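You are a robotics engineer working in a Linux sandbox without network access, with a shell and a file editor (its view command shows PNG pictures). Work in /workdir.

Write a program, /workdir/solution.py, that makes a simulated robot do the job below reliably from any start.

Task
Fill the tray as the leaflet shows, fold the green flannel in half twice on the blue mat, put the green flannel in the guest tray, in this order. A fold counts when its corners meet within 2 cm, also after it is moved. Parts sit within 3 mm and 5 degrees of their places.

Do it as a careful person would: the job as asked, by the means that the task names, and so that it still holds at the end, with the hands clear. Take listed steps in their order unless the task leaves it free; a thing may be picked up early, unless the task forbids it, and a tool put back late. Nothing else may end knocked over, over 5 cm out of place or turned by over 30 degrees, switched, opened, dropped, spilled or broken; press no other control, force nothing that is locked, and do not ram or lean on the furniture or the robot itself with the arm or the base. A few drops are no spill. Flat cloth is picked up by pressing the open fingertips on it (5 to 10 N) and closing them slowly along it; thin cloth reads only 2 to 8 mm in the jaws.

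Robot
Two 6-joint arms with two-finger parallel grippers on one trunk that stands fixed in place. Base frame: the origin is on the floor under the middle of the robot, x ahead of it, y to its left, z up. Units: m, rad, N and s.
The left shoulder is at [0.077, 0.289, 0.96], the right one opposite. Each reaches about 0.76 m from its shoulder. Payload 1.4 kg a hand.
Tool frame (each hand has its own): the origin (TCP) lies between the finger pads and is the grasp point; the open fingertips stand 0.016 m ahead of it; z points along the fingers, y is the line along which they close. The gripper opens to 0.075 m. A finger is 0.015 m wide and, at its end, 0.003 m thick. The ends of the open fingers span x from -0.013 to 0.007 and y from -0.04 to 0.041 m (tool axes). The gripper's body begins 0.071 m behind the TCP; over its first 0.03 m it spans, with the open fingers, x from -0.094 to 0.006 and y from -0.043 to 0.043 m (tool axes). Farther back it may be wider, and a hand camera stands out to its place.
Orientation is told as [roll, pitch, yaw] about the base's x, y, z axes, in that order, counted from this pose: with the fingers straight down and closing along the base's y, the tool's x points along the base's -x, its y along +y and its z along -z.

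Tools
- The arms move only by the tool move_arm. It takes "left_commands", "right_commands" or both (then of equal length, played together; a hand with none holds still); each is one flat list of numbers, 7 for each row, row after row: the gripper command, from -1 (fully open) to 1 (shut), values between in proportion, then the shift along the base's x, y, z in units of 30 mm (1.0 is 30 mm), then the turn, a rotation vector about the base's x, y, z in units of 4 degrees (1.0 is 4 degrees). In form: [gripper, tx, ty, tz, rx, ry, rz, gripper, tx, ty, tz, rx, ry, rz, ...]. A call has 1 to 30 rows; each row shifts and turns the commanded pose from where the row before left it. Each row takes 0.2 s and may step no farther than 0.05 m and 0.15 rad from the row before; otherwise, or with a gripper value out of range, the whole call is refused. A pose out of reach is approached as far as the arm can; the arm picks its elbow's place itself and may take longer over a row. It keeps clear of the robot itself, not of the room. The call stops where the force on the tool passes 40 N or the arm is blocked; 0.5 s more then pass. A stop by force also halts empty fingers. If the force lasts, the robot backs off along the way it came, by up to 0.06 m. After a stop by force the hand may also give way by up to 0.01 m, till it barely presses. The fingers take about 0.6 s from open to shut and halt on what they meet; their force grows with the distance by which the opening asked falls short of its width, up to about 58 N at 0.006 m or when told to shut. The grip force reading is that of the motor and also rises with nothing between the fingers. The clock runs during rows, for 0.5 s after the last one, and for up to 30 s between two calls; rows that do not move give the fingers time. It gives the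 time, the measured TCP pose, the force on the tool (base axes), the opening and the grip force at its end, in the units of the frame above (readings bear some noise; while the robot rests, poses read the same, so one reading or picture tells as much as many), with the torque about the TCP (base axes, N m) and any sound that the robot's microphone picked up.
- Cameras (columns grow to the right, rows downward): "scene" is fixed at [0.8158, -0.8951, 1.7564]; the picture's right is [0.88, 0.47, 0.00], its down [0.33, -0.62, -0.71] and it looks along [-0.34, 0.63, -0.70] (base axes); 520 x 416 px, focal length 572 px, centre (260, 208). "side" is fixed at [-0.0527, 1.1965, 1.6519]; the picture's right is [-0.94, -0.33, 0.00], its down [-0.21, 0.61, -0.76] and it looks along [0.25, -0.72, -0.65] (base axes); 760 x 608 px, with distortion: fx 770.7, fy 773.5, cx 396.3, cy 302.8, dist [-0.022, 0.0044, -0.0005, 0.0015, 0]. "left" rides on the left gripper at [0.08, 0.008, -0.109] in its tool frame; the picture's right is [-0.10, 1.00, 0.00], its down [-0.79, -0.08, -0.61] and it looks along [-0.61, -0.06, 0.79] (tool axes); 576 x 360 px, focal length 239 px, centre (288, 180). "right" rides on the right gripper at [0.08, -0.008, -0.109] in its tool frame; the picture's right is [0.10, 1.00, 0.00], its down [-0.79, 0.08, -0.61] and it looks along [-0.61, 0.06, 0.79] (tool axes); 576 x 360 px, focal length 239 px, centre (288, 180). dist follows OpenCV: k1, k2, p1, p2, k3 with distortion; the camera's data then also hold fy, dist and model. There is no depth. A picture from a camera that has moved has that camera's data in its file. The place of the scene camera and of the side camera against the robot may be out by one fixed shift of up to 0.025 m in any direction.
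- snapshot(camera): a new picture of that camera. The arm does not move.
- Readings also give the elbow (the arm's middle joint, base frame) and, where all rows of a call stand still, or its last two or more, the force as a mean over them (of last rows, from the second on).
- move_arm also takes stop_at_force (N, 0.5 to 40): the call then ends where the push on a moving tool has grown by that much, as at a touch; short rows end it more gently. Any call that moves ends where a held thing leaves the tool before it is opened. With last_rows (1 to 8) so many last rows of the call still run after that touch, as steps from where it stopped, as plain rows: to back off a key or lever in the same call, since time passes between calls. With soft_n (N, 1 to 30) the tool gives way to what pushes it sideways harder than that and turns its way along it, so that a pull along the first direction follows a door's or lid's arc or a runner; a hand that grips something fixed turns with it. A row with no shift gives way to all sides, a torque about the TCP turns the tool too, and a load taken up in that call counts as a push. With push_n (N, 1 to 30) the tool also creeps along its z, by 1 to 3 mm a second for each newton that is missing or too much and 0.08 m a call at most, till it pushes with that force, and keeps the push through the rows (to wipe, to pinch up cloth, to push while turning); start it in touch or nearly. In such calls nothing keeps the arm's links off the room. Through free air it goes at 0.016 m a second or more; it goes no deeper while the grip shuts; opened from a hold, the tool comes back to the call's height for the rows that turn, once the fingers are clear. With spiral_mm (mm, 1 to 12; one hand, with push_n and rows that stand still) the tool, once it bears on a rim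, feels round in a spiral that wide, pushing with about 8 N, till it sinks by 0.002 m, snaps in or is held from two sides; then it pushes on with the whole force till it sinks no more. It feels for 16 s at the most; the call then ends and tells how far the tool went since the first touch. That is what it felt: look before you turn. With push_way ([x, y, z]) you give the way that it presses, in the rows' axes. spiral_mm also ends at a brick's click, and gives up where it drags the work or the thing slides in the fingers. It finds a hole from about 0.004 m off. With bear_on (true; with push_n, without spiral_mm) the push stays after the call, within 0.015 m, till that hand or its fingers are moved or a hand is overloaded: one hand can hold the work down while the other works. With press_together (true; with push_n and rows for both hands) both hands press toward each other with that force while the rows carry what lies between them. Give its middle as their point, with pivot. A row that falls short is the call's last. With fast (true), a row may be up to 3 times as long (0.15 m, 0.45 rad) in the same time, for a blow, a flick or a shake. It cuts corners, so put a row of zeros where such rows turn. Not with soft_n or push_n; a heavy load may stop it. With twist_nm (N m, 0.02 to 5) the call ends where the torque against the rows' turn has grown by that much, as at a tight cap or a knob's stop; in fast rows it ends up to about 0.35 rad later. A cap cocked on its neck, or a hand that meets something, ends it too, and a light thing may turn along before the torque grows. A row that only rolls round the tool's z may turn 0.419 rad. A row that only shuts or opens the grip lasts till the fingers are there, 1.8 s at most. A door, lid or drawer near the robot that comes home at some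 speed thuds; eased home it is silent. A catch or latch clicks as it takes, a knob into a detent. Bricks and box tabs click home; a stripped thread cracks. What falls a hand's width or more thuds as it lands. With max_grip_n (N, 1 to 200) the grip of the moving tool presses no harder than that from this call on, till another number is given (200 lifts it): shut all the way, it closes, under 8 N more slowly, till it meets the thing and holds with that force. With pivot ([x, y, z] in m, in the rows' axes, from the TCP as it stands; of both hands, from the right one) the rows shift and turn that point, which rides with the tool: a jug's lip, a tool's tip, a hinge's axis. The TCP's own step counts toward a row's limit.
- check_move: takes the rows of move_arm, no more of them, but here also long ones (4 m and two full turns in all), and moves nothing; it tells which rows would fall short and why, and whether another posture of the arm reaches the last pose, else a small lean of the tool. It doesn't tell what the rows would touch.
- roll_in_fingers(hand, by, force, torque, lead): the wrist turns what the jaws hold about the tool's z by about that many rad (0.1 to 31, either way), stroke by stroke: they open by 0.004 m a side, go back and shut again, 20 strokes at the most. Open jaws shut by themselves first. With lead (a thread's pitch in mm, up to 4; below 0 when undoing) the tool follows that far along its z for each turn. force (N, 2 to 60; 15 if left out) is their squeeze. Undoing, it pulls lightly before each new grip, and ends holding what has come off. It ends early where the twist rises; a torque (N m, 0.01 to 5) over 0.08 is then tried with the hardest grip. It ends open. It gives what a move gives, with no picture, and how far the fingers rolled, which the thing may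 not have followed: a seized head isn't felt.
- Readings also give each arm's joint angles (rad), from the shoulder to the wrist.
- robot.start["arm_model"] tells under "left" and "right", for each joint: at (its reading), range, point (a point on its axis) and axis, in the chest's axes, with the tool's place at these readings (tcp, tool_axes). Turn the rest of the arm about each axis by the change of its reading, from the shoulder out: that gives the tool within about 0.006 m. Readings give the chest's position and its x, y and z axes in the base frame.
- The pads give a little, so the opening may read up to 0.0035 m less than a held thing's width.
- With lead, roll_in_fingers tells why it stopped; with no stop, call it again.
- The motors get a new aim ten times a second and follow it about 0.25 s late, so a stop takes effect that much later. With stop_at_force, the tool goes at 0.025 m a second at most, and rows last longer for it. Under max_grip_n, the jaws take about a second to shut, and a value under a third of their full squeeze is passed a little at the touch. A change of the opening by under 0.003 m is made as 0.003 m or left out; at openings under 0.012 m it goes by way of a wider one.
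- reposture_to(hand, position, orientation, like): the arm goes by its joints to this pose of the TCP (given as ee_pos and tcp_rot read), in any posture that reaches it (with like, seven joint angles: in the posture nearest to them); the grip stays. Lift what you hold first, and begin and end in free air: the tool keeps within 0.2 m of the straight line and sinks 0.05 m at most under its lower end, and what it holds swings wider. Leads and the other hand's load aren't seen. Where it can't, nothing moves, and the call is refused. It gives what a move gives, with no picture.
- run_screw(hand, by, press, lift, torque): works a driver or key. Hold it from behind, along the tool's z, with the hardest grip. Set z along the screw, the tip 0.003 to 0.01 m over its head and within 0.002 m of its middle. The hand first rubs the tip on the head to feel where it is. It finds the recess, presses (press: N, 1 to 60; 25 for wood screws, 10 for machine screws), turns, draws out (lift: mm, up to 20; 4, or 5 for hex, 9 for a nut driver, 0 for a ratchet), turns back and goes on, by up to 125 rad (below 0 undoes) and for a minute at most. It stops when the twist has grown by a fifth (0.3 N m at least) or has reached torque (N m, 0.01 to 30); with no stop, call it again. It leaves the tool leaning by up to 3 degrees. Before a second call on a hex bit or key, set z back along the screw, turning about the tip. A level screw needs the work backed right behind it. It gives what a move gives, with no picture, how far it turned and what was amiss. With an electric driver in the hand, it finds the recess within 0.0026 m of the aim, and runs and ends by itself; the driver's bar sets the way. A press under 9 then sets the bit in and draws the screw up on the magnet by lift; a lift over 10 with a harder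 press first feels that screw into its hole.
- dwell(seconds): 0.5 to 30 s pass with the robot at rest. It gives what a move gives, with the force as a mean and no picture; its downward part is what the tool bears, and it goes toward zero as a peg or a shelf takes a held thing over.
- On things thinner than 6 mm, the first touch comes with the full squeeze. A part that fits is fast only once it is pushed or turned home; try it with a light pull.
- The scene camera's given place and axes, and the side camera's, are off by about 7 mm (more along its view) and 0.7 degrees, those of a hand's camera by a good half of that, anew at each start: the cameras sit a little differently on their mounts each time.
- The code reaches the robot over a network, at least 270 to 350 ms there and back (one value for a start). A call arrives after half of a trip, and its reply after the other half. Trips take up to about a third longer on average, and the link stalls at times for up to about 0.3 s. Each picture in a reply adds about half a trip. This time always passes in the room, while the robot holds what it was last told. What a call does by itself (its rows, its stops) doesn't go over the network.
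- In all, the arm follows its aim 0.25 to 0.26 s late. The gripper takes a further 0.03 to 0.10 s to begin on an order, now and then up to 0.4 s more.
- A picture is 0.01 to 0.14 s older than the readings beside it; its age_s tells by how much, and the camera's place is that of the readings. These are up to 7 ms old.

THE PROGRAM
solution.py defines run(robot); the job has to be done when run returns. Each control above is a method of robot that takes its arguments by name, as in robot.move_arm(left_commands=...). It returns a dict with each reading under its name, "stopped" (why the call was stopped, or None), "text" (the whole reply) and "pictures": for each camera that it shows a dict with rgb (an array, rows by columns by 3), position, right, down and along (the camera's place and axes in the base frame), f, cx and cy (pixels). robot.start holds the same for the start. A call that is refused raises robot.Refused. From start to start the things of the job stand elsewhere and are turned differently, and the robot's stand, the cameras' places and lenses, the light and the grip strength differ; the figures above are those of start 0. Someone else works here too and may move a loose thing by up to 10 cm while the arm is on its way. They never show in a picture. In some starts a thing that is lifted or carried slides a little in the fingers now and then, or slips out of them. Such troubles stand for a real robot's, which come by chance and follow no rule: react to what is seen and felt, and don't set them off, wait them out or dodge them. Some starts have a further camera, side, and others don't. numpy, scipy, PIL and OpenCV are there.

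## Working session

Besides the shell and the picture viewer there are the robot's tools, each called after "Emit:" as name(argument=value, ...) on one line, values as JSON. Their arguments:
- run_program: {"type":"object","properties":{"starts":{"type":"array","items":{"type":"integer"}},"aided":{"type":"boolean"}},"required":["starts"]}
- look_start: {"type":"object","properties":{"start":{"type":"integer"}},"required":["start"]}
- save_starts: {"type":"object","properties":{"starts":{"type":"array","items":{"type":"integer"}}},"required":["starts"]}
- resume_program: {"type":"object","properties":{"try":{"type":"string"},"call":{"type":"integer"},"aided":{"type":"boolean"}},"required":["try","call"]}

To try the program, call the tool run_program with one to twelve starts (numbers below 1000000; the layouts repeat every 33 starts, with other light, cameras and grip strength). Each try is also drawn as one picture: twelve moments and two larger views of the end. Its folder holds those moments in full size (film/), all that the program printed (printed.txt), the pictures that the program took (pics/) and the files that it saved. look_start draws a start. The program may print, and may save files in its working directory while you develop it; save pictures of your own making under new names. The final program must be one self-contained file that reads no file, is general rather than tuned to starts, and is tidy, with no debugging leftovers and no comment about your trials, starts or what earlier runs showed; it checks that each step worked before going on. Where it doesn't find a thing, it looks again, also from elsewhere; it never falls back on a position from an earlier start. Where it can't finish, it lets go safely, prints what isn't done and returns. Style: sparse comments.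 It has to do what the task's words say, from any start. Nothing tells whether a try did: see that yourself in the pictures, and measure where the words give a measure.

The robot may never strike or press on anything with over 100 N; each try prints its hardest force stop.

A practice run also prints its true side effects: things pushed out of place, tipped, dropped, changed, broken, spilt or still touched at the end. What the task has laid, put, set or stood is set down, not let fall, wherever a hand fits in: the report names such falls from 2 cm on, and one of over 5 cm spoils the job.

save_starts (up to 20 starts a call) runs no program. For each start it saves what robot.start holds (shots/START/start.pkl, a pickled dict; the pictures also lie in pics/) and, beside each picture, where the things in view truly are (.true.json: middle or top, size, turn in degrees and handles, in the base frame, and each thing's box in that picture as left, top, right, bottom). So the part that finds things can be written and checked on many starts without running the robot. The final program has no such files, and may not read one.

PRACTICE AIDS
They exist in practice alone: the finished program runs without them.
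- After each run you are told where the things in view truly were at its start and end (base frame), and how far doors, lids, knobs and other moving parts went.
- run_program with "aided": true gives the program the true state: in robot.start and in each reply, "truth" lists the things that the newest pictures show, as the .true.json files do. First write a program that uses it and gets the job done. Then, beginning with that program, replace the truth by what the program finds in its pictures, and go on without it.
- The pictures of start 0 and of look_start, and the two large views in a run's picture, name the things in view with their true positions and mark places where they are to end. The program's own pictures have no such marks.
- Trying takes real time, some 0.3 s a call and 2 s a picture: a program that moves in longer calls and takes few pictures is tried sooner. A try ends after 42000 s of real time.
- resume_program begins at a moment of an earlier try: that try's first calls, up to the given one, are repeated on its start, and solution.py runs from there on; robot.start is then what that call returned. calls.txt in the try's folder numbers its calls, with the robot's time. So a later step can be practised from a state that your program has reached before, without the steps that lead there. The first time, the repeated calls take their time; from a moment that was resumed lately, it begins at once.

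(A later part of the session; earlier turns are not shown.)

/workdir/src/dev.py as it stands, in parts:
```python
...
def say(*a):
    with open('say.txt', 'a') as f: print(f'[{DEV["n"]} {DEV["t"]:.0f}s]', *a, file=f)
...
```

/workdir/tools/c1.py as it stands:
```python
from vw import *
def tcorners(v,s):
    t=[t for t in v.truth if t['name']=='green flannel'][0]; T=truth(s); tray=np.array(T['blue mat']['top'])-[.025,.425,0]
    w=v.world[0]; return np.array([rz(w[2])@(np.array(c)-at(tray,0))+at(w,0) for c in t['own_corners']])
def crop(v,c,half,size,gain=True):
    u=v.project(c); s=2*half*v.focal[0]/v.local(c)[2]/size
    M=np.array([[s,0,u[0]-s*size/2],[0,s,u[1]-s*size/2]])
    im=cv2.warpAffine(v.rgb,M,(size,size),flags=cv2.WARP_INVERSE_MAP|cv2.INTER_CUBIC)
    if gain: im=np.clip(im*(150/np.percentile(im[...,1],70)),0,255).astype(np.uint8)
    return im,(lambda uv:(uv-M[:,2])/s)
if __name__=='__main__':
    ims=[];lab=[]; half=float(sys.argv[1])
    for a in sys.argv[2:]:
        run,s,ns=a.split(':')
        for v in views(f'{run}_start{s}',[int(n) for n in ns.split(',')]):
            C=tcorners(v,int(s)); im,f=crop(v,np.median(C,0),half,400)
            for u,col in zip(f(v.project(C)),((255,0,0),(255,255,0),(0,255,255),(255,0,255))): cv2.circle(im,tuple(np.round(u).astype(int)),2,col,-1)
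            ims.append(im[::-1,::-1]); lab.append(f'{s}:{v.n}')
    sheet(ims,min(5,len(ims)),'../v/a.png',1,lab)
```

```bash
cd /workdir && cat > tools/seq.py <<'E'
import sys,re,glob
for f in sorted(glob.glob(f'/workdir/runs/{sys.argv[1]}_start*/say.txt')):
    out=[]
    for l in open(f):
        m=re.match(r'\[(\d+) (\d+)s\] (.*)',l)
        if not m: continue
        n,t,b=m.groups()
        if b.startswith('kite'): out.append('k'+b.split()[1])
        elif b.startswith('corner taken'): out.append('R'+re.search(r'w([\d.]+)',b).group(1))
        elif b.startswith('trailed'): out.append(('+' if 'True' in b.split()[1] else '-')+b.split()[2][:2])
        elif b.startswith('SURVEY'): out.append(f'S{n}'+('' if 'None' in b.split()[1] else '*'))
        elif b.startswith('TROUBLE'): out.append('!'+'_'.join(b.split('[')[0].split()[2:7]))
        elif b.startswith('F1 '): out.append('F1')
        elif b.startswith('F2 T'): out.append('F2')
        elif b.startswith('BAY T'): out.append('BAY')
        elif b.startswith('reopening'): out.append('reopen')
    print(f.split('/')[-2][4:],' '.join(out))
E
python3 tools/seq.py 041; grep -hE "F1 |F2 T|BAY T" runs/041_start*/say.txt | grep -v peek | cut -c1-200 | head -50
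```

```text
start0 S32 k407 R4.5 -50 -54 -30 -40 S124 k401 R4.0 -61 -56 -39 -28 S220 k416 R7.0 -65 -53 -27 -23
start10 S36 k415 R7.5 -41 -62 -52 -29 S136 k418 !free_way_for_the_right S163 k352 k348 k434 R6.9 +83 S254* F1 !right_hand_cannot_pinch_the
start11 S32 k384 R7.4 +64 S81* !right_hand_cannot_pinch_the S86* !right_hand_cannot_pinch_the S91* k334 k389 R6.7 +68 S170 k438 R5.1 !flannel_is_not_in_the S208 k429 R5.1 !flannel_is_not_in_the S246 k397 R4.5 -62 -49 +72
start15 S32 k366 k419 R2.7 -67 +65 !hands_were_stopped_with_the S120* !right_hand_has_no_room S147 k338 k428 R3.7 +92 !hands_were_stopped_with_the S215* !right_hand_was_stopped_on S233 !hands_were_stopped_with_the S260 k335 k414 R3.7 +96 !hands_were_stopped_with_the
start2 S32 k393 R5.9 -38 -49 -31 -25 S132 k380 k360 k339 k330 k337 k444 !corner_of_the_flannel_came
start20 S36 k360 k413 k432 R6.2 -61 +71 S144* !right_hand_has_no_room S175 k325 k354 k327 k358 k416 R3.4 -62 +83
start27 S32 k402 R3.6 -65 -58 -36 -39 S125 k422 R4.7 +72 S172* F1 reopen S225 k332 k430 R4.3 -38 -54 +84
start31 S32 k377 k433 R5.1 -54 +81 S121* F1 F2 BAY S208 k187 k369 k410 R6.1 +65
start5 S32 k408 !free_way_for_the_right S59 k422 R5.7 +80 S106* !lower_half_does_not_lie S141* F1 reopen S194 k368 k389 R7.0 -44 -48 -35 -35 !right_hand_has_no_room
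start6 S36 k357 k370 k414 !free_way_for_the_right S111 k442 !free_way_for_the_right S138 k409 !free_way_for_the_right S165 k378 !free_way_for_the_right S192 k403 !free_way_for_the_right S220 k415 !free_way_for_the_right S255 k434 !free_way_for_the_right S283 k431 !free_way_for_the_right
start8 S32 k383 !flannel_is_not_in_the S60 k440 R3.4 +78 S107* !right_hand_has_no_room S137 k323 k396 !free_way_for_the_right S178 k353 k390 R4.0 +81 S248* F1 reopen
start9 S32 k321 k423 R6.5 +73 S109* F1 F2 BAY S197 k245 k435 R3.7 +64 S270* F1 F2 BAY
[290 780s] F1 2 T-B (-2,-5,7) T'-B' (29,-21,2) B moved ((-5,-5),(-3,-1)) ids 1 2 0 3
[204 532s] F1 1 T-B (5,0,21) T'-B' (-11,-19,4) B moved ((2,-6),(-0,-1)) ids 1 2 0 3
[154 398s] F1 1 T-B (-2,9,4) T'-B' (-16,-29,4) B moved ((2,-3),(6,-2)) ids 1 0 2 3
[172 444s] F2 T,B',T' ((-3,10),(7,7),(-11,21)) z(6,9,49,44) max 24 quad ((-7,-5),(139,-7),(138,156),(-2,157))
[194 506s] BAY T,B',T' ((-9,-8),(-10,-36),(-10,-47)) z(15,17,64,53) max 48 quad ((-69,-67),(90,-56),(78,88),(-86,72))
[174 436s] F1 2 T-B (7,-4,8) T'-B' (-8,-21,14) B moved ((3,-5),(2,0)) ids 2 1 3 0
[281 786s] F1 2 T-B (24,-4,8) T'-B' (-6,-13,6) B moved ((-5,2),(-4,0)) ids 2 3 1 0
[145 364s] F1 0 T-B (11,3,8) T'-B' (-10,-19,2) B moved ((-2,-3),(-3,0)) ids 1 0 2 3
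[163 414s] F2 T,B',T' ((12,2),(1,2),(-3,6)) z(3,8,41,33) max 16 quad ((-3,-2),(151,-6),(154,161),(-9,157))
[183 454s] BAY T,B',T' ((-11,-21),(1,-5),(-3,-3)) z(11,13,27,22) max 24 quad ((-80,-66),(83,-74),(91,82),(-68,94))
[314 792s] F1 1 T-B (1,-2,6) T'-B' (-5,-14,4) B moved ((-2,-2),(-3,-2)) ids 0 1 3 2
[332 838s] F2 T,B',T' ((-1,0),(-3,1),(33,3)) z(3,9,47,14) max 36 quad ((-3,-3),(149,-10),(148,158),(-14,154))
[354 881s] BAY T,B',T' ((-16,-22),(-12,-7),(-11,-4)) z(11,20,33,20) max 27 quad ((-73,-62),(92,-68),(86,93),(-71,90))
```

```bash
cd /workdir && sed -n 60,147p src/z6.py; grep -hE "CARRY|carried|F2 " runs/039_start*/say.txt | grep -v peek | cut -c1-220 | head -60
```

```text
        self.carry({left: points[:1]}, {left: heading}, pace=0.025, rest=2)
        self.rig.picture('scene'); c = corners(self.rig) - tip_of(left.pose); say('hanging', mm(c), 'n', DEV['n'])
        self.carry({left: points[1:]}, pace=0.015)
        end = origin - (0.045 + more) * ahead
        if release == 'plain':
            self.carry({left: [at(end, floor + 0.022)]}, pace=0.015)
            self.let_go(left, width=0.06)
        else:
            def glide(*path): self.rig.line(left, *[self.rolled(left, at(end + a * ahead, floor + z), heading, 0.55 * sign) for a, z in path], pace=0.012)
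            glide((0, 0.026)); self.jaws([left], left.opening + 0.02, 4); glide((-0.035, 0.036), (-0.042, 0.055))
            self.move({left: [at(tip_of(left.aimed()), floor + 0.1)]})
    def pick_top(self, corner, ways):
        for a, b in (ways, ways[::-1]):
            pose = self.pinch_along(self.left, corner + 0.06 * a + 0.024 * b, a, 0.02, 0.3)
            if pose: break
        self.take(self.left, pose, 0.058, force=5.0)
        say('top taken w', '%.1f' % (self.left.opening * 1000))
    def pick(self, outline, top_layer):
        if DEV.get('stack') is None: return Flannel.pick(self, outline, top_layer)
        self.pick_top(*DEV.pop('stack'))

def one_round(f, rng, ends):
    rig = f.rig; left, right = f.left, f.right
    below = f.fold_once(ends)
    held = [a for a in DEV['log'] if a[0] == 'down'][-1]
    T, T2 = (norm(held[2] - tip_of(held[3][h][0])).argmin() for h in ('right', 'left'))
    ids = [(2 * T - T2) % 4, T, (2 * T2 - T) % 4, T2]
    def f1(tag):
        c = corners(rig)[ids]; say(tag, 'T-B', mm(c[1] - c[0]), "T'-B'", mm(c[3] - c[2]), 'B moved', mm(c[[0, 2], :2] - below)); return c
    rig.look(right); rig.look(left); f1('F1 laid')
    along = unit(below[1] - below[0]); ahead = -left_of(along)
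    if rng.random() < 0.7:
        f.press({right: below[0] + 0.03 * ahead + 0.012 * along, left: below[1] + 0.03 * ahead - 0.025 * along}, 0.008)
        rig.look(left); f1('F1 patted')
    rig.park(right)
    for k, side, want in ((2, -1, -0.016), (0, 1, -0.004)):
        inward = ahead + side * along
        for again in range(3):
            f.peek(below[k // 2], inward, f'F1_{k}', ((-0.1, 0.0), (0.5, 0.0)) if again == 0 else ((-0.1, 0.0),))
            c = f1('F1 seen'); err = c[k, :2] + want * along - c[k + 1, :2]
            if norm(err) < 0.006 or norm(err) > 0.04 or again == 2: break
            f.press({left: c[k + 1, :2] + 0.011 * inward}, 0.008, shift=err)
    o = f.survey(0.008); q = o.quad(); f1('F1 final')
    save_rig(rig, DEV['tray'])
    TUNE.update(d2=rng.choice([0.055, 0.07])); w = rng.choice([0.06, 0.075]); TUNE.update(w2=w, in2=w / 2 - 0.01, sh2=w / 2 - 0.004)
    say('TUNE2', mm(float(TUNE['d2'])), mm(float(w)))
    f.fold_again(q)
    o = f.survey(0.014, f.station[1] + np.array([-0.05, 0.09])); q = o.quad(); say("F2 T,B',T'", rel(rig, ids), 'quad', mm(q - corners(rig)[ids[0], :2]))
    f.peek(q[0], AHEAD + LEFT, 'F2')
    save_rig(rig, DEV['tray'])
    DEV['stack'] = q[0], (LEFT, AHEAD)
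    for k in range(3):
        if worst(rig) > 0.04: return
        style, d = [('edge', 0.075), ('edge', 0.048), ('edge', 0.022), ('corner', 0.0), ('sym', 0.048)][rng.choice(5, p=[.2, .3, .2, .15, .15])]
        release = rng.choice(['plain', 'rolled'])
        before = rel(rig, ids); DEV['stack'] = None
        f.lift_packet(q, d, style)
        if k < 2:
            centre = np.maximum(f.station + [0.085, 0.1], [0.39, 0])
            f.lay_packet(centre, ACROSS, d, style, release)
            q = f.survey(0.014, centre[1] + np.array([-0.14, 0.0])).quad(); stack = q[0], (LEFT, AHEAD)
        else:
            centre = carry(flat_pose(rig.world.tray), at(BAY, 0))[:2]
            if style == 'corner': release = 'plain'
            f.lay_packet(centre, rig.world.tray[2] + ACROSS * (style == 'corner'), d, style, release)
            q = f.survey(0.022, centre[1] + np.array([-0.1, 0.02])).quad(); stack = (q[3], (AHEAD, -LEFT)) if style != 'corner' else (q[0], (AHEAD, LEFT))
        say('CARRY', k, style, mm(d), release, '\n   ', before, '\n   ', rel(rig, ids), 'quad', mm(q - centre))
        DEV['stack'] = stack
        f.peek(stack[0], sum(stack[1]), f'C{k}')

def run(robot):
    rig = begin(robot); f = Lab(rig)
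    rng = np.random.default_rng(int(rig.world.tray[0] * 1e6))
    say('station', f.station, f.mat_corner)
    top, tries = False, 0
    while DEV['t'] < 1150:
        try:
            if DEV.get('stack') is not None:
                tries = 0; f.spread(None, True); continue
            o = f.survey(); ends = o.near_edge(); note('SURVEY', f, ends, o.area / SHEET ** 2)
            if ends is None or tries > 1:
                was, tries = top, 0
                top = not top and o.area < 0.55 * SHEET ** 2
                f.spread(o, was and o.area < 0.55 * SHEET ** 2); continue
            tries += 1
            one_round(f, rng, ends); top = False
        except Trouble as e:
            note('TROUBLE', f, str(e), [t.name for t in traceback.extract_tb(e.__traceback__)[1:4]]); f.recover()
[165 393s] F2 T,B',T' ((8,1),(-4,-5),(-6,-14)) z(3,8,33,27) max 21 quad ((-8,-18),(154,-23),(158,141),(-6,154))
[185 431s] CARRY 0 edge 75 plain 
[205 469s] CARRY 1 edge 48 plain 
[226 515s] CARRY 2 edge 75 rolled 
[479 1216s] F2 T,B',T' ((21,-10),(2,0),(-2,4)) z(3,11,24,12) max 27 quad ((-1,-8),(161,-39),(194,119),(25,152))
[497 1262s] CARRY 0 corner 0 plain 
[518 1310s] CARRY 1 edge 48 rolled 
[537 1353s] CARRY 2 edge 22 rolled 
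[202 558s] F2 T,B',T' ((-6,3),(25,24),(-18,9)) z(3,16,34,16) max 46 quad ((-22,1),(132,-21),(153,143),(2,165))
[158 437s] F2 T,B',T' ((7,-4),(-4,-9),(-12,-11)) z(3,8,16,6) max 20 quad ((-10,-18),(153,-39),(172,132),(13,152))
[176 479s] CARRY 0 edge 22 plain 
[196 517s] CARRY 1 edge 48 plain 
[216 559s] CARRY 2 edge 48 plain 
[359 934s] F2 T,B',T' ((4,-1),(-2,2),(-5,3)) z(3,9,22,14) max 10 quad ((-5,-6),(156,3),(153,164),(-9,157))
[381 978s] CARRY 0 edge 48 rolled 
[399 1020s] CARRY 1 corner 0 plain 
[420 1067s] CARRY 2 edge 75 rolled 
[154 400s] F2 T,B',T' ((-4,-4),(-8,-9),(-16,-8)) z(3,7,17,10) max 18 quad ((-17,-17),(149,-34),(159,134),(4,150))
[174 448s] CARRY 0 corner 0 plain 
[199 545s] F2 T,B',T' ((7,8),(-15,-7),(-4,-16)) z(3,8,20,11) max 27 quad ((-19,-23),(147,-34),(162,141),(-8,149))
[295 815s] F2 T,B',T' ((15,-16),(8,-26),(15,-18)) z(3,3,48,36) max 27 quad ((-10,-22),(137,-48),(151,127),(10,142))
[315 865s] CARRY 0 corner 0 plain 
[336 905s] CARRY 1 edge 75 plain 
[207 555s] F2 T,B',T' ((13,-4),(26,-6),(-5,-16)) z(7,9,38,28) max 33 quad ((3,-10),(162,-24),(164,145),(-1,150))
[228 597s] CARRY 0 edge 48 rolled 
```

```bash
cd /workdir && grep -hE -A2 "CARRY" runs/039_start*/say.txt | grep -v "^--" | paste - - - | sed -E 's/ +/ /g; s/quad.*//; s/^\[[^]]*\] //' | sort -k3,3 -k4,4 | cut -c1-200; grep -hE "F1 laid" runs/039_start*/say.txt | cut -c1-120 | head -30
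```

```text
CARRY 0 corner 0 plain 	 ((-4,-4),(-8,-9),(-16,-8)) z(3,7,17,10) max 18 	 ((-10,-142),(-21,-140),(-22,-145)) z(12,3,12,3) max 147 
CARRY 0 corner 0 plain 	 ((15,-16),(8,-26),(15,-18)) z(3,3,48,36) max 27 	 ((-17,-15),(5,-21),(5,-12)) z(3,3,49,39) max 23 
CARRY 0 corner 0 plain 	 ((21,-10),(2,0),(-2,4)) z(3,11,24,12) max 27 	 ((25,-13),(1,-6),(3,-2)) z(3,12,23,16) max 28 
CARRY 1 corner 0 plain 	 ((-1,-10),(-17,9),(-14,2)) z(3,8,12,7) max 25 	 ((5,-11),(-17,8),(-12,2)) z(4,11,15,8) max 29 
CARRY 0 edge 22 plain 	 ((7,-4),(-4,-9),(-12,-11)) z(3,8,16,6) max 20 	 ((8,-8),(-2,-9),(-7,-10)) z(3,11,19,9) max 15 
CARRY 2 edge 22 rolled 	 ((26,-26),(-5,-1),(-1,-4)) z(2,10,13,9) max 40 	 ((-24,-22),(7,18),(4,6)) z(32,23,41,38) max 51 
CARRY 0 edge 48 rolled 	 ((13,-4),(26,-6),(-5,-16)) z(7,9,38,28) max 33 	 ((3,-14),(31,-17),(-2,-26)) z(3,6,22,11) max 35 
CARRY 0 edge 48 rolled 	 ((4,-1),(-2,2),(-5,3)) z(3,9,22,14) max 10 	 ((-1,-10),(-17,9),(-14,2)) z(3,8,12,7) max 25 
CARRY 1 edge 48 plain 	 ((10,-8),(-3,-7),(-4,-19)) z(3,7,16,6) max 19 	 ((3,-9),(-10,-4),(-11,-16)) z(3,6,13,3) max 19 
CARRY 1 edge 48 plain 	 ((8,-8),(-2,-9),(-7,-10)) z(3,11,19,9) max 15 	 ((10,-8),(1,-10),(-2,-14)) z(3,10,19,10) max 14 
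CARRY 1 edge 48 rolled 	 ((25,-13),(1,-6),(3,-2)) z(3,12,23,16) max 28 	 ((26,-26),(-5,-1),(-1,-4)) z(2,10,13,9) max 40 
CARRY 2 edge 48 plain 	 ((10,-8),(1,-10),(-2,-14)) z(3,10,19,10) max 14 	 ((-7,-16),(-10,-8),(-14,-3)) z(16,16,25,15) max 17 
CARRY 0 edge 75 plain 	 ((8,1),(-4,-5),(-6,-14)) z(3,8,33,27) max 21 	 ((10,-8),(-3,-7),(-4,-19)) z(3,7,16,6) max 19 
CARRY 1 edge 75 plain 	 ((-17,-15),(5,-21),(5,-12)) z(3,3,49,39) max 23 	 ((-11,-20),(9,-44),(11,-38)) z(3,3,47,39) max 45 
CARRY 2 edge 75 rolled 	 ((3,-9),(-10,-4),(-11,-16)) z(3,6,13,3) max 19 	 ((-12,-9),(-12,7),(-20,0)) z(11,14,31,12) max 20 
CARRY 2 edge 75 rolled 	 ((5,-11),(-17,8),(-12,2)) z(4,11,15,8) max 29 	 ((-60,66),(-25,80),(-34,80)) z(11,15,28,11) max 89 
[95 244s] F1 laid T-B (14,-1,7) T'-B' (-6,-13,3) B moved ((-2,-2),(-1,1))
[410 1064s] F1 laid T-B (26,-1,20) T'-B' (-8,-23,4) B moved ((-12,-1),(3,0))
[135 388s] F1 laid T-B (6,2,15) T'-B' (-16,-7,24) B moved ((-20,-7),(7,-9))
[108 324s] F1 laid T-B (13,-3,7) T'-B' (4,-13,4) B moved ((-7,0),(-2,-0))
[105 289s] F1 laid T-B (6,4,7) T'-B' (4,-11,5) B moved ((-3,-2),(-2,-0))
[287 774s] F1 laid T-B (7,3,19) T'-B' (-12,-17,0) B moved ((-9,-3),(-1,-2))
[101 272s] F1 laid T-B (5,-6,12) T'-B' (-16,-23,2) B moved ((1,-0),(2,1))
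[151 430s] F1 laid T-B (9,9,6) T'-B' (4,-16,6) B moved ((1,-2),(-1,1))
[227 666s] F1 laid T-B (16,-14,-1) T'-B' (11,-18,2) B moved ((1,-3),(0,1))
[137 398s] F1 laid T-B (29,-3,2) T'-B' (-29,-14,0) B moved ((0,-2),(-1,-1))
```

```bash
cd /workdir/tools && grep -E "peek|F1 |F2 T|BAY T|taken|over bay|down" ../runs/041_start9/say.txt | sed -E 's/\| T \(\(.*\)\) open [0-9.None]+//' | cut -c1-170 | head -40; python3 - <<'E'
import importlib.util
for m in ('mujoco','numba','torch','jax','cffi','cython','pybullet','warp','taichi','numexpr','sklearn'):
    print(m, bool(importlib.util.find_spec(m)), end='; ')
E
which gcc cc g++ clang tcc rustc go node
```

```text
[74 193s] corner taken  | r 1 (-0,3,17) w6.5
[118 307s] near taken  | l 3 (1,6,2) w3.7 | r 0 (0,-14,4) w4.3
[125 323s] down [(3,1,22) (-1,-2,21)]  | l 3 (-3,7,2) w3.7 | r 0 (-4,-13,4) w4.0
[133 343s] peek F1_2 131 133
[137 351s] peek F1_0 135 137
[145 364s] F1 0 T-B (11,3,8) T'-B' (-10,-19,2) B moved ((-2,-3),(-3,0)) ids 1 0 2 3
[151 377s] end taken  | l 2 (-46,39,-2) w8.0
[157 396s] down2 (3,-1,37) 0  | l 2 (-57,12,21) w5.3
[163 414s] F2 T,B',T' ((12,2),(1,2),(-3,6)) z(3,8,41,33) max 16 quad ((-3,-2),(151,-6),(154,161),(-9,157))
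[167 420s] peek F2 165 167
[173 431s] packet taken  | l 1 (-45,-36,-12) w12.3
[176 440s] over bay  | l 1 (-29,48,-4) w12.0
[183 454s] BAY T,B',T' ((-11,-21),(1,-5),(-3,-3)) z(11,13,27,22) max 24 quad ((-80,-66),(83,-74),(91,82),(-68,94))
[189 464s] peek BAY 185 187 189
[235 593s] corner taken  | r 0 (-8,1,-4) w3.7
[279 714s] near taken  | l 2 (1,12,-1) w5.5 | r 1 (-11,-22,2) w5.5
[294 750s] down [(3,0,24) (2,-1,23)]  | l 2 (-5,12,1) w5.3 | r 1 (-11,-20,-0) w5.3
[302 771s] peek F1_2 300 302
[306 778s] peek F1_0 304 306
[314 792s] F1 1 T-B (1,-2,6) T'-B' (-5,-14,4) B moved ((-2,-2),(-3,-2)) ids 0 1 3 2
[320 805s] end taken  | l 3 (-48,35,3) w6.5
[326 825s] down2 (2,1,38) 0  | l 2 (-27,-29,-24) w5.7
[332 838s] F2 T,B',T' ((-1,0),(-3,1),(33,3)) z(3,9,47,14) max 36 quad ((-3,-3),(149,-10),(148,158),(-14,154))
[338 846s] peek F2 334 336 338
[344 858s] packet taken  | l 0 (-39,-27,-11) w11.2
[347 867s] over bay  | l 0 (-22,41,1) w10.7
[354 881s] BAY T,B',T' ((-16,-22),(-12,-7),(-11,-4)) z(11,20,33,20) max 27 quad ((-73,-62),(92,-68),(86,93),(-71,90))
[360 891s] peek BAY 356 358 360
mujoco True; numba False; torch False; jax False; cffi False; cython False; pybullet False; warp False; taichi False; numexpr False; sklearn False; which: no gcc in (/usr/local/sbin:/usr/local/bin:/usr/sbin:/usr/bin:/sbin:/bin)
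which: no cc in (/usr/local/sbin:/usr/local/bin:/usr/sbin:/usr/bin:/sbin:/bin)
which: no g++ in (/usr/local/sbin:/usr/local/bin:/usr/sbin:/usr/bin:/sbin:/bin)
which: no clang in (/usr/local/sbin:/usr/local/bin:/usr/sbin:/usr/bin:/sbin:/bin)
which: no tcc in (/usr/local/sbin:/usr/local/bin:/usr/sbin:/usr/bin:/sbin:/bin)
which: no rustc in (/usr/local/sbin:/usr/local/bin:/usr/sbin:/usr/bin:/sbin:/bin)
which: no go in (/usr/local/sbin:/usr/local/bin:/usr/sbin:/usr/bin:/sbin:/bin)
which: no node in (/usr/local/sbin:/usr/local/bin:/usr/sbin:/usr/bin:/sbin:/bin)
```

```bash
cd /tmp && python3 - <<'E'
import importlib.util
print(importlib.util.find_spec('mujoco'))
try:
    import mujoco; print(mujoco.__version__)
except BaseException as e: print('ERR', repr(e))
E
```

```text
3.10.0
```

```bash
cd /workdir/tools && python3 c1.py 0.06 041:9:131,133,135,137,165,167,185,187,189,300,302,334,336,338,356 && echo ok
```

```text
ok
```

View /workdir/v/a.png

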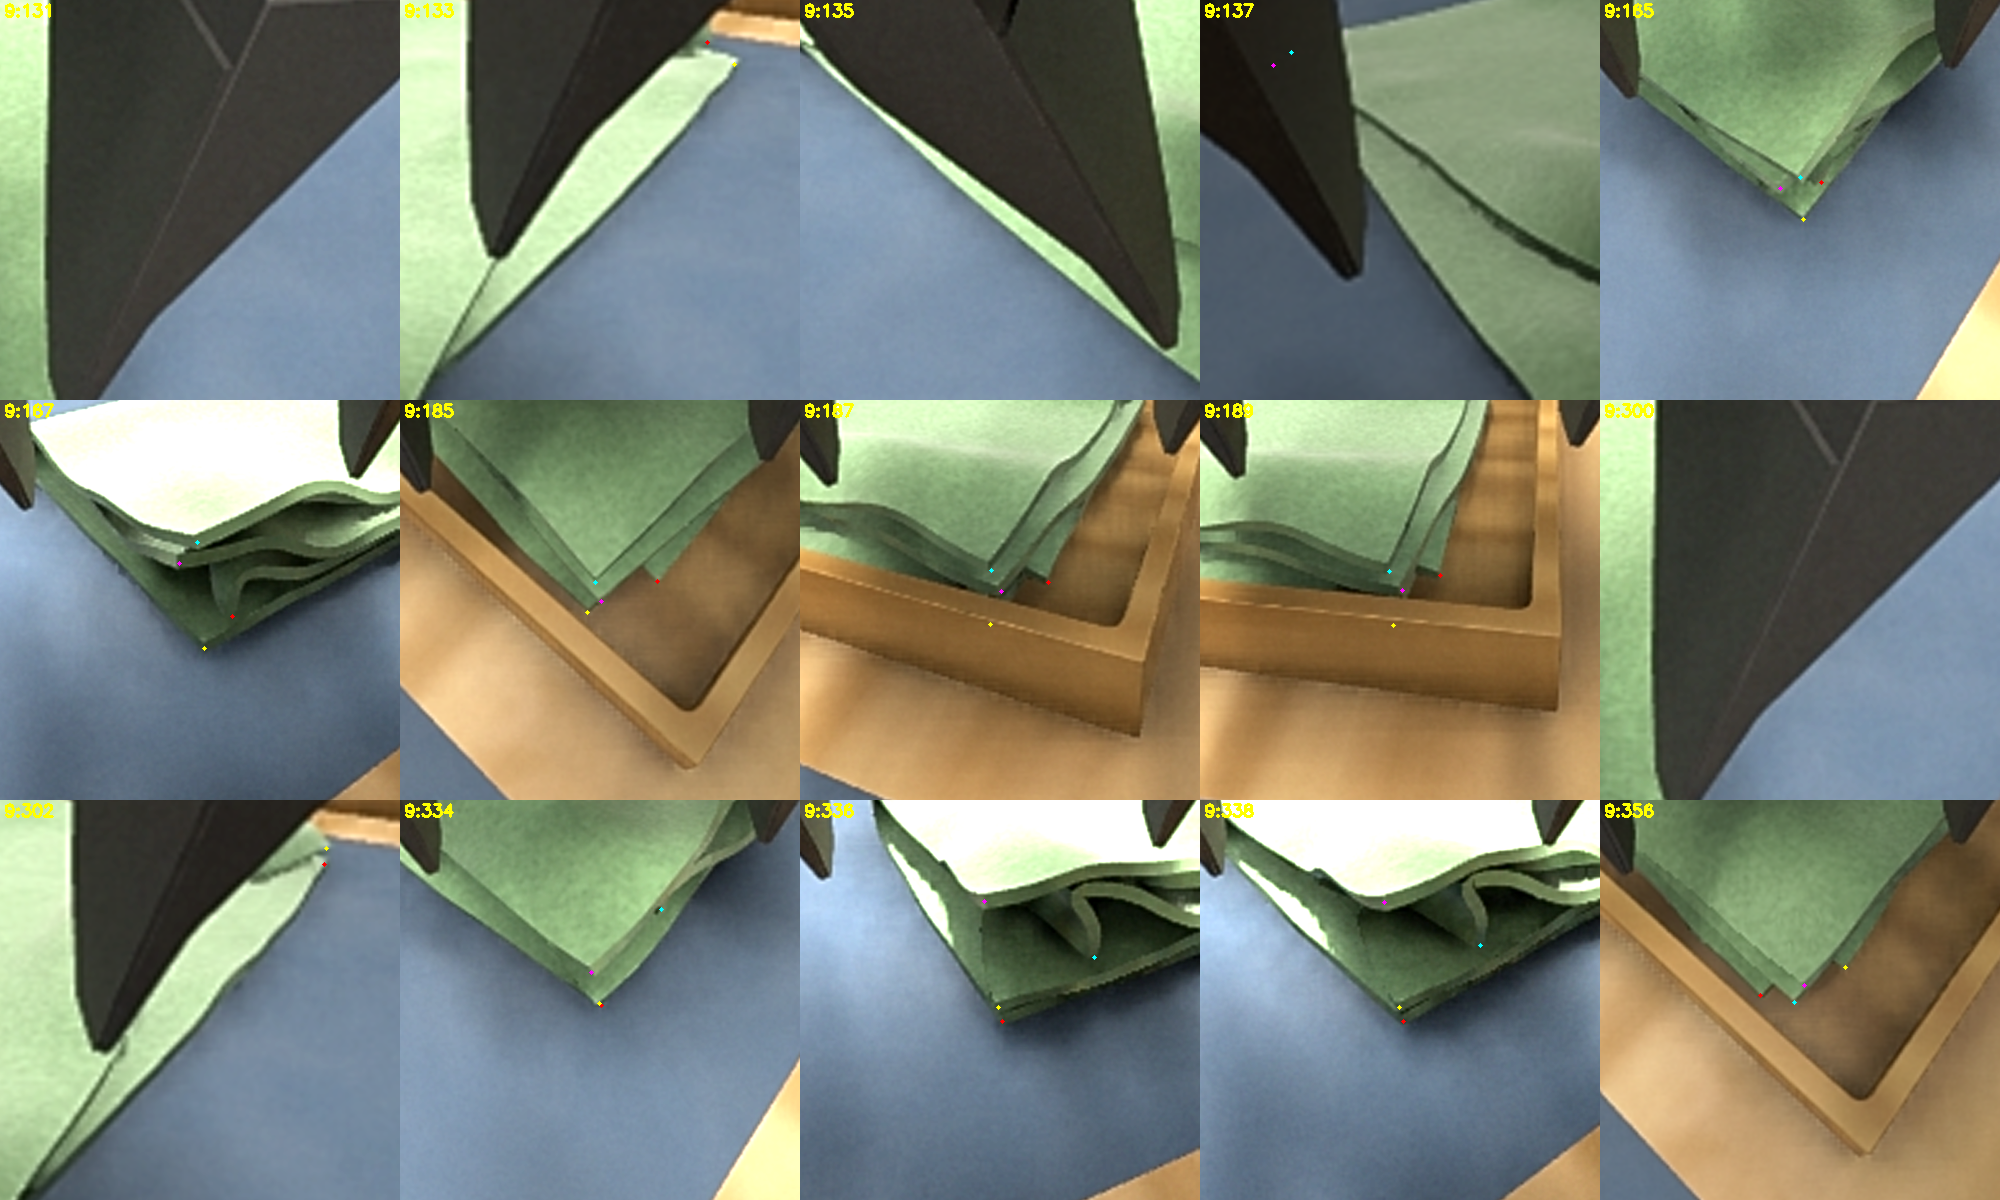

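```bash
cd /workdir && grep -n "FINGER\b\|FINGER_NEAR\|^TIP\|def tip_of\|def tip_pose\|JOINT_STIFFNESS\|^DOWN\|def tool_rot\|^BAY\|^TRAY_\|^MAT_HALF" src/kin.py src/cam.py src/world.py | head -20; grep -n -A4 "^FINGER = " src/*.py | head; grep -n -A3 "def tip_of\|def tip_pose\|def tool_rot" src/kin.py; mkdir -p twin; cat > twin/t0.py <<'E'
import mujoco, numpy as np, time, sys
def model(solver='CG', young=1e5, dt=.002, it=50):
    return mujoco.MjModel.from_xml_string(f'''<mujoco><option timestep="{dt}" integrator="implicitfast" solver="{solver}" iterations="{it}" tolerance="1e-6" jacobian="sparse"/>
<size memory="200M"/>
<worldbody><geom type="plane" size="1 1 .1" friction="1"/>
<flexcomp type="grid" count="11 11 1" spacing=".031 .031 .031" dim="2" radius=".003" mass=".04" name="c" pos="0 0 .004">
<contact selfcollide="auto" internal="false" condim="3" friction="0.6" solref=".005 1"/><edge equality="true" solref=".005 1"/>
<elasticity young="{young}" poisson="0" thickness=".002" elastic2d="bend" damping="1e-3"/></flexcomp></worldbody></mujoco>''')
for solver in ('CG', 'Newton'):
    m = model(solver); d = mujoco.MjData(m); mujoco.mj_forward(m, d); X0 = d.flexvert_xpos.copy()
    for fold in (0, 1):
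        X = X0.copy()
        if fold: X[:, 2] += (X[:, 0] > .01) * .007; X[:, 0] = -np.abs(X[:, 0])
        mujoco.mj_resetData(m, d); d.qpos[:] = (X - X0).ravel(); t = time.time()
        mujoco.mj_step(m, d, 500)
        print(solver, fold, '%.2f s per sim s' % (time.time() - t), d.ncon, d.nefc, d.flexvert_xpos[:, 2].min().round(4), d.flexvert_xpos[:, 2].max().round(4), np.abs(d.qvel).max().round(4))
print(mujoco.mjMAXCONPAIR)
E
python3 twin/t0.py
```

```text
src/kin.py:104:DOWN = np.diag([-1.0, 1.0, -1.0])
src/kin.py:111:JOINT_STIFFNESS = np.array([130.0, 78.0, 135.0, 24.0, 50.0, 20.0])
src/kin.py:113:TIP = 0.016
src/kin.py:116:def tool_rot(heading, lean, spin=0.0):
src/kin.py:121:def tip_of(pose):
src/kin.py:125:def tip_pose(tip, R):
src/kin.py:236:FINGER = np.array([[0.016, -0.007, 0.0035], [-0.011, -0.030, 0.008], [-0.025, -0.044, 0.014],
src/kin.py:238:FINGER_NEAR = 0.006
src/kin.py:242:    return np.array([[[x, side * (opening / 2 + y), z] for x in (far, FINGER_NEAR) for y in (0, thick)] for z, far, thick in FINGER])
src/world.py:5:TRAY_HALF, TRAY_HIGH = np.array([0.165, 0.108]), 0.028
src/world.py:6:BAY, BAY_HALF, BAY_FLOOR = np.array([-0.057, 0.0]), 0.1, 0.008
src/world.py:10:MAT_HALF = np.array([0.21, 0.28])
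src/kin.py:236:FINGER = np.array([[0.016, -0.007, 0.0035], [-0.011, -0.030, 0.008], [-0.025, -0.044, 0.014],
src/kin.py-237-                   [-0.040, -0.066, 0.020], [-0.048, -0.095, 0.023], [-0.071, -0.095, 0.025]])
src/kin.py-238-FINGER_NEAR = 0.006
src/kin.py-239-
src/kin.py-240-
116:def tool_rot(heading, lean, spin=0.0):
117-    """Fingers down, leaning forward along the heading, then spun about their own line."""
118-    return rz(heading) @ ry(-lean) @ rz(spin) @ DOWN
119-
--
121:def tip_of(pose):
122-    return pose[0] + TIP * pose[1][:, 2]
123-
124-
125:def tip_pose(tip, R):
126-    return np.asarray(tip, float) - TIP * R[:, 2], R
127-
128-
CG 0 0.27 s per sim s 50 520 -0.0036 0.0029 0.2401
CG 1 0.73 s per sim s 100 720 -0.0011 0.0145 0.1186
Newton 0 0.60 s per sim s 50 520 -0.0032 0.0027 0.2335
Newton 1 3.89 s per sim s 100 720 -0.0011 0.0147 0.0855
50
```

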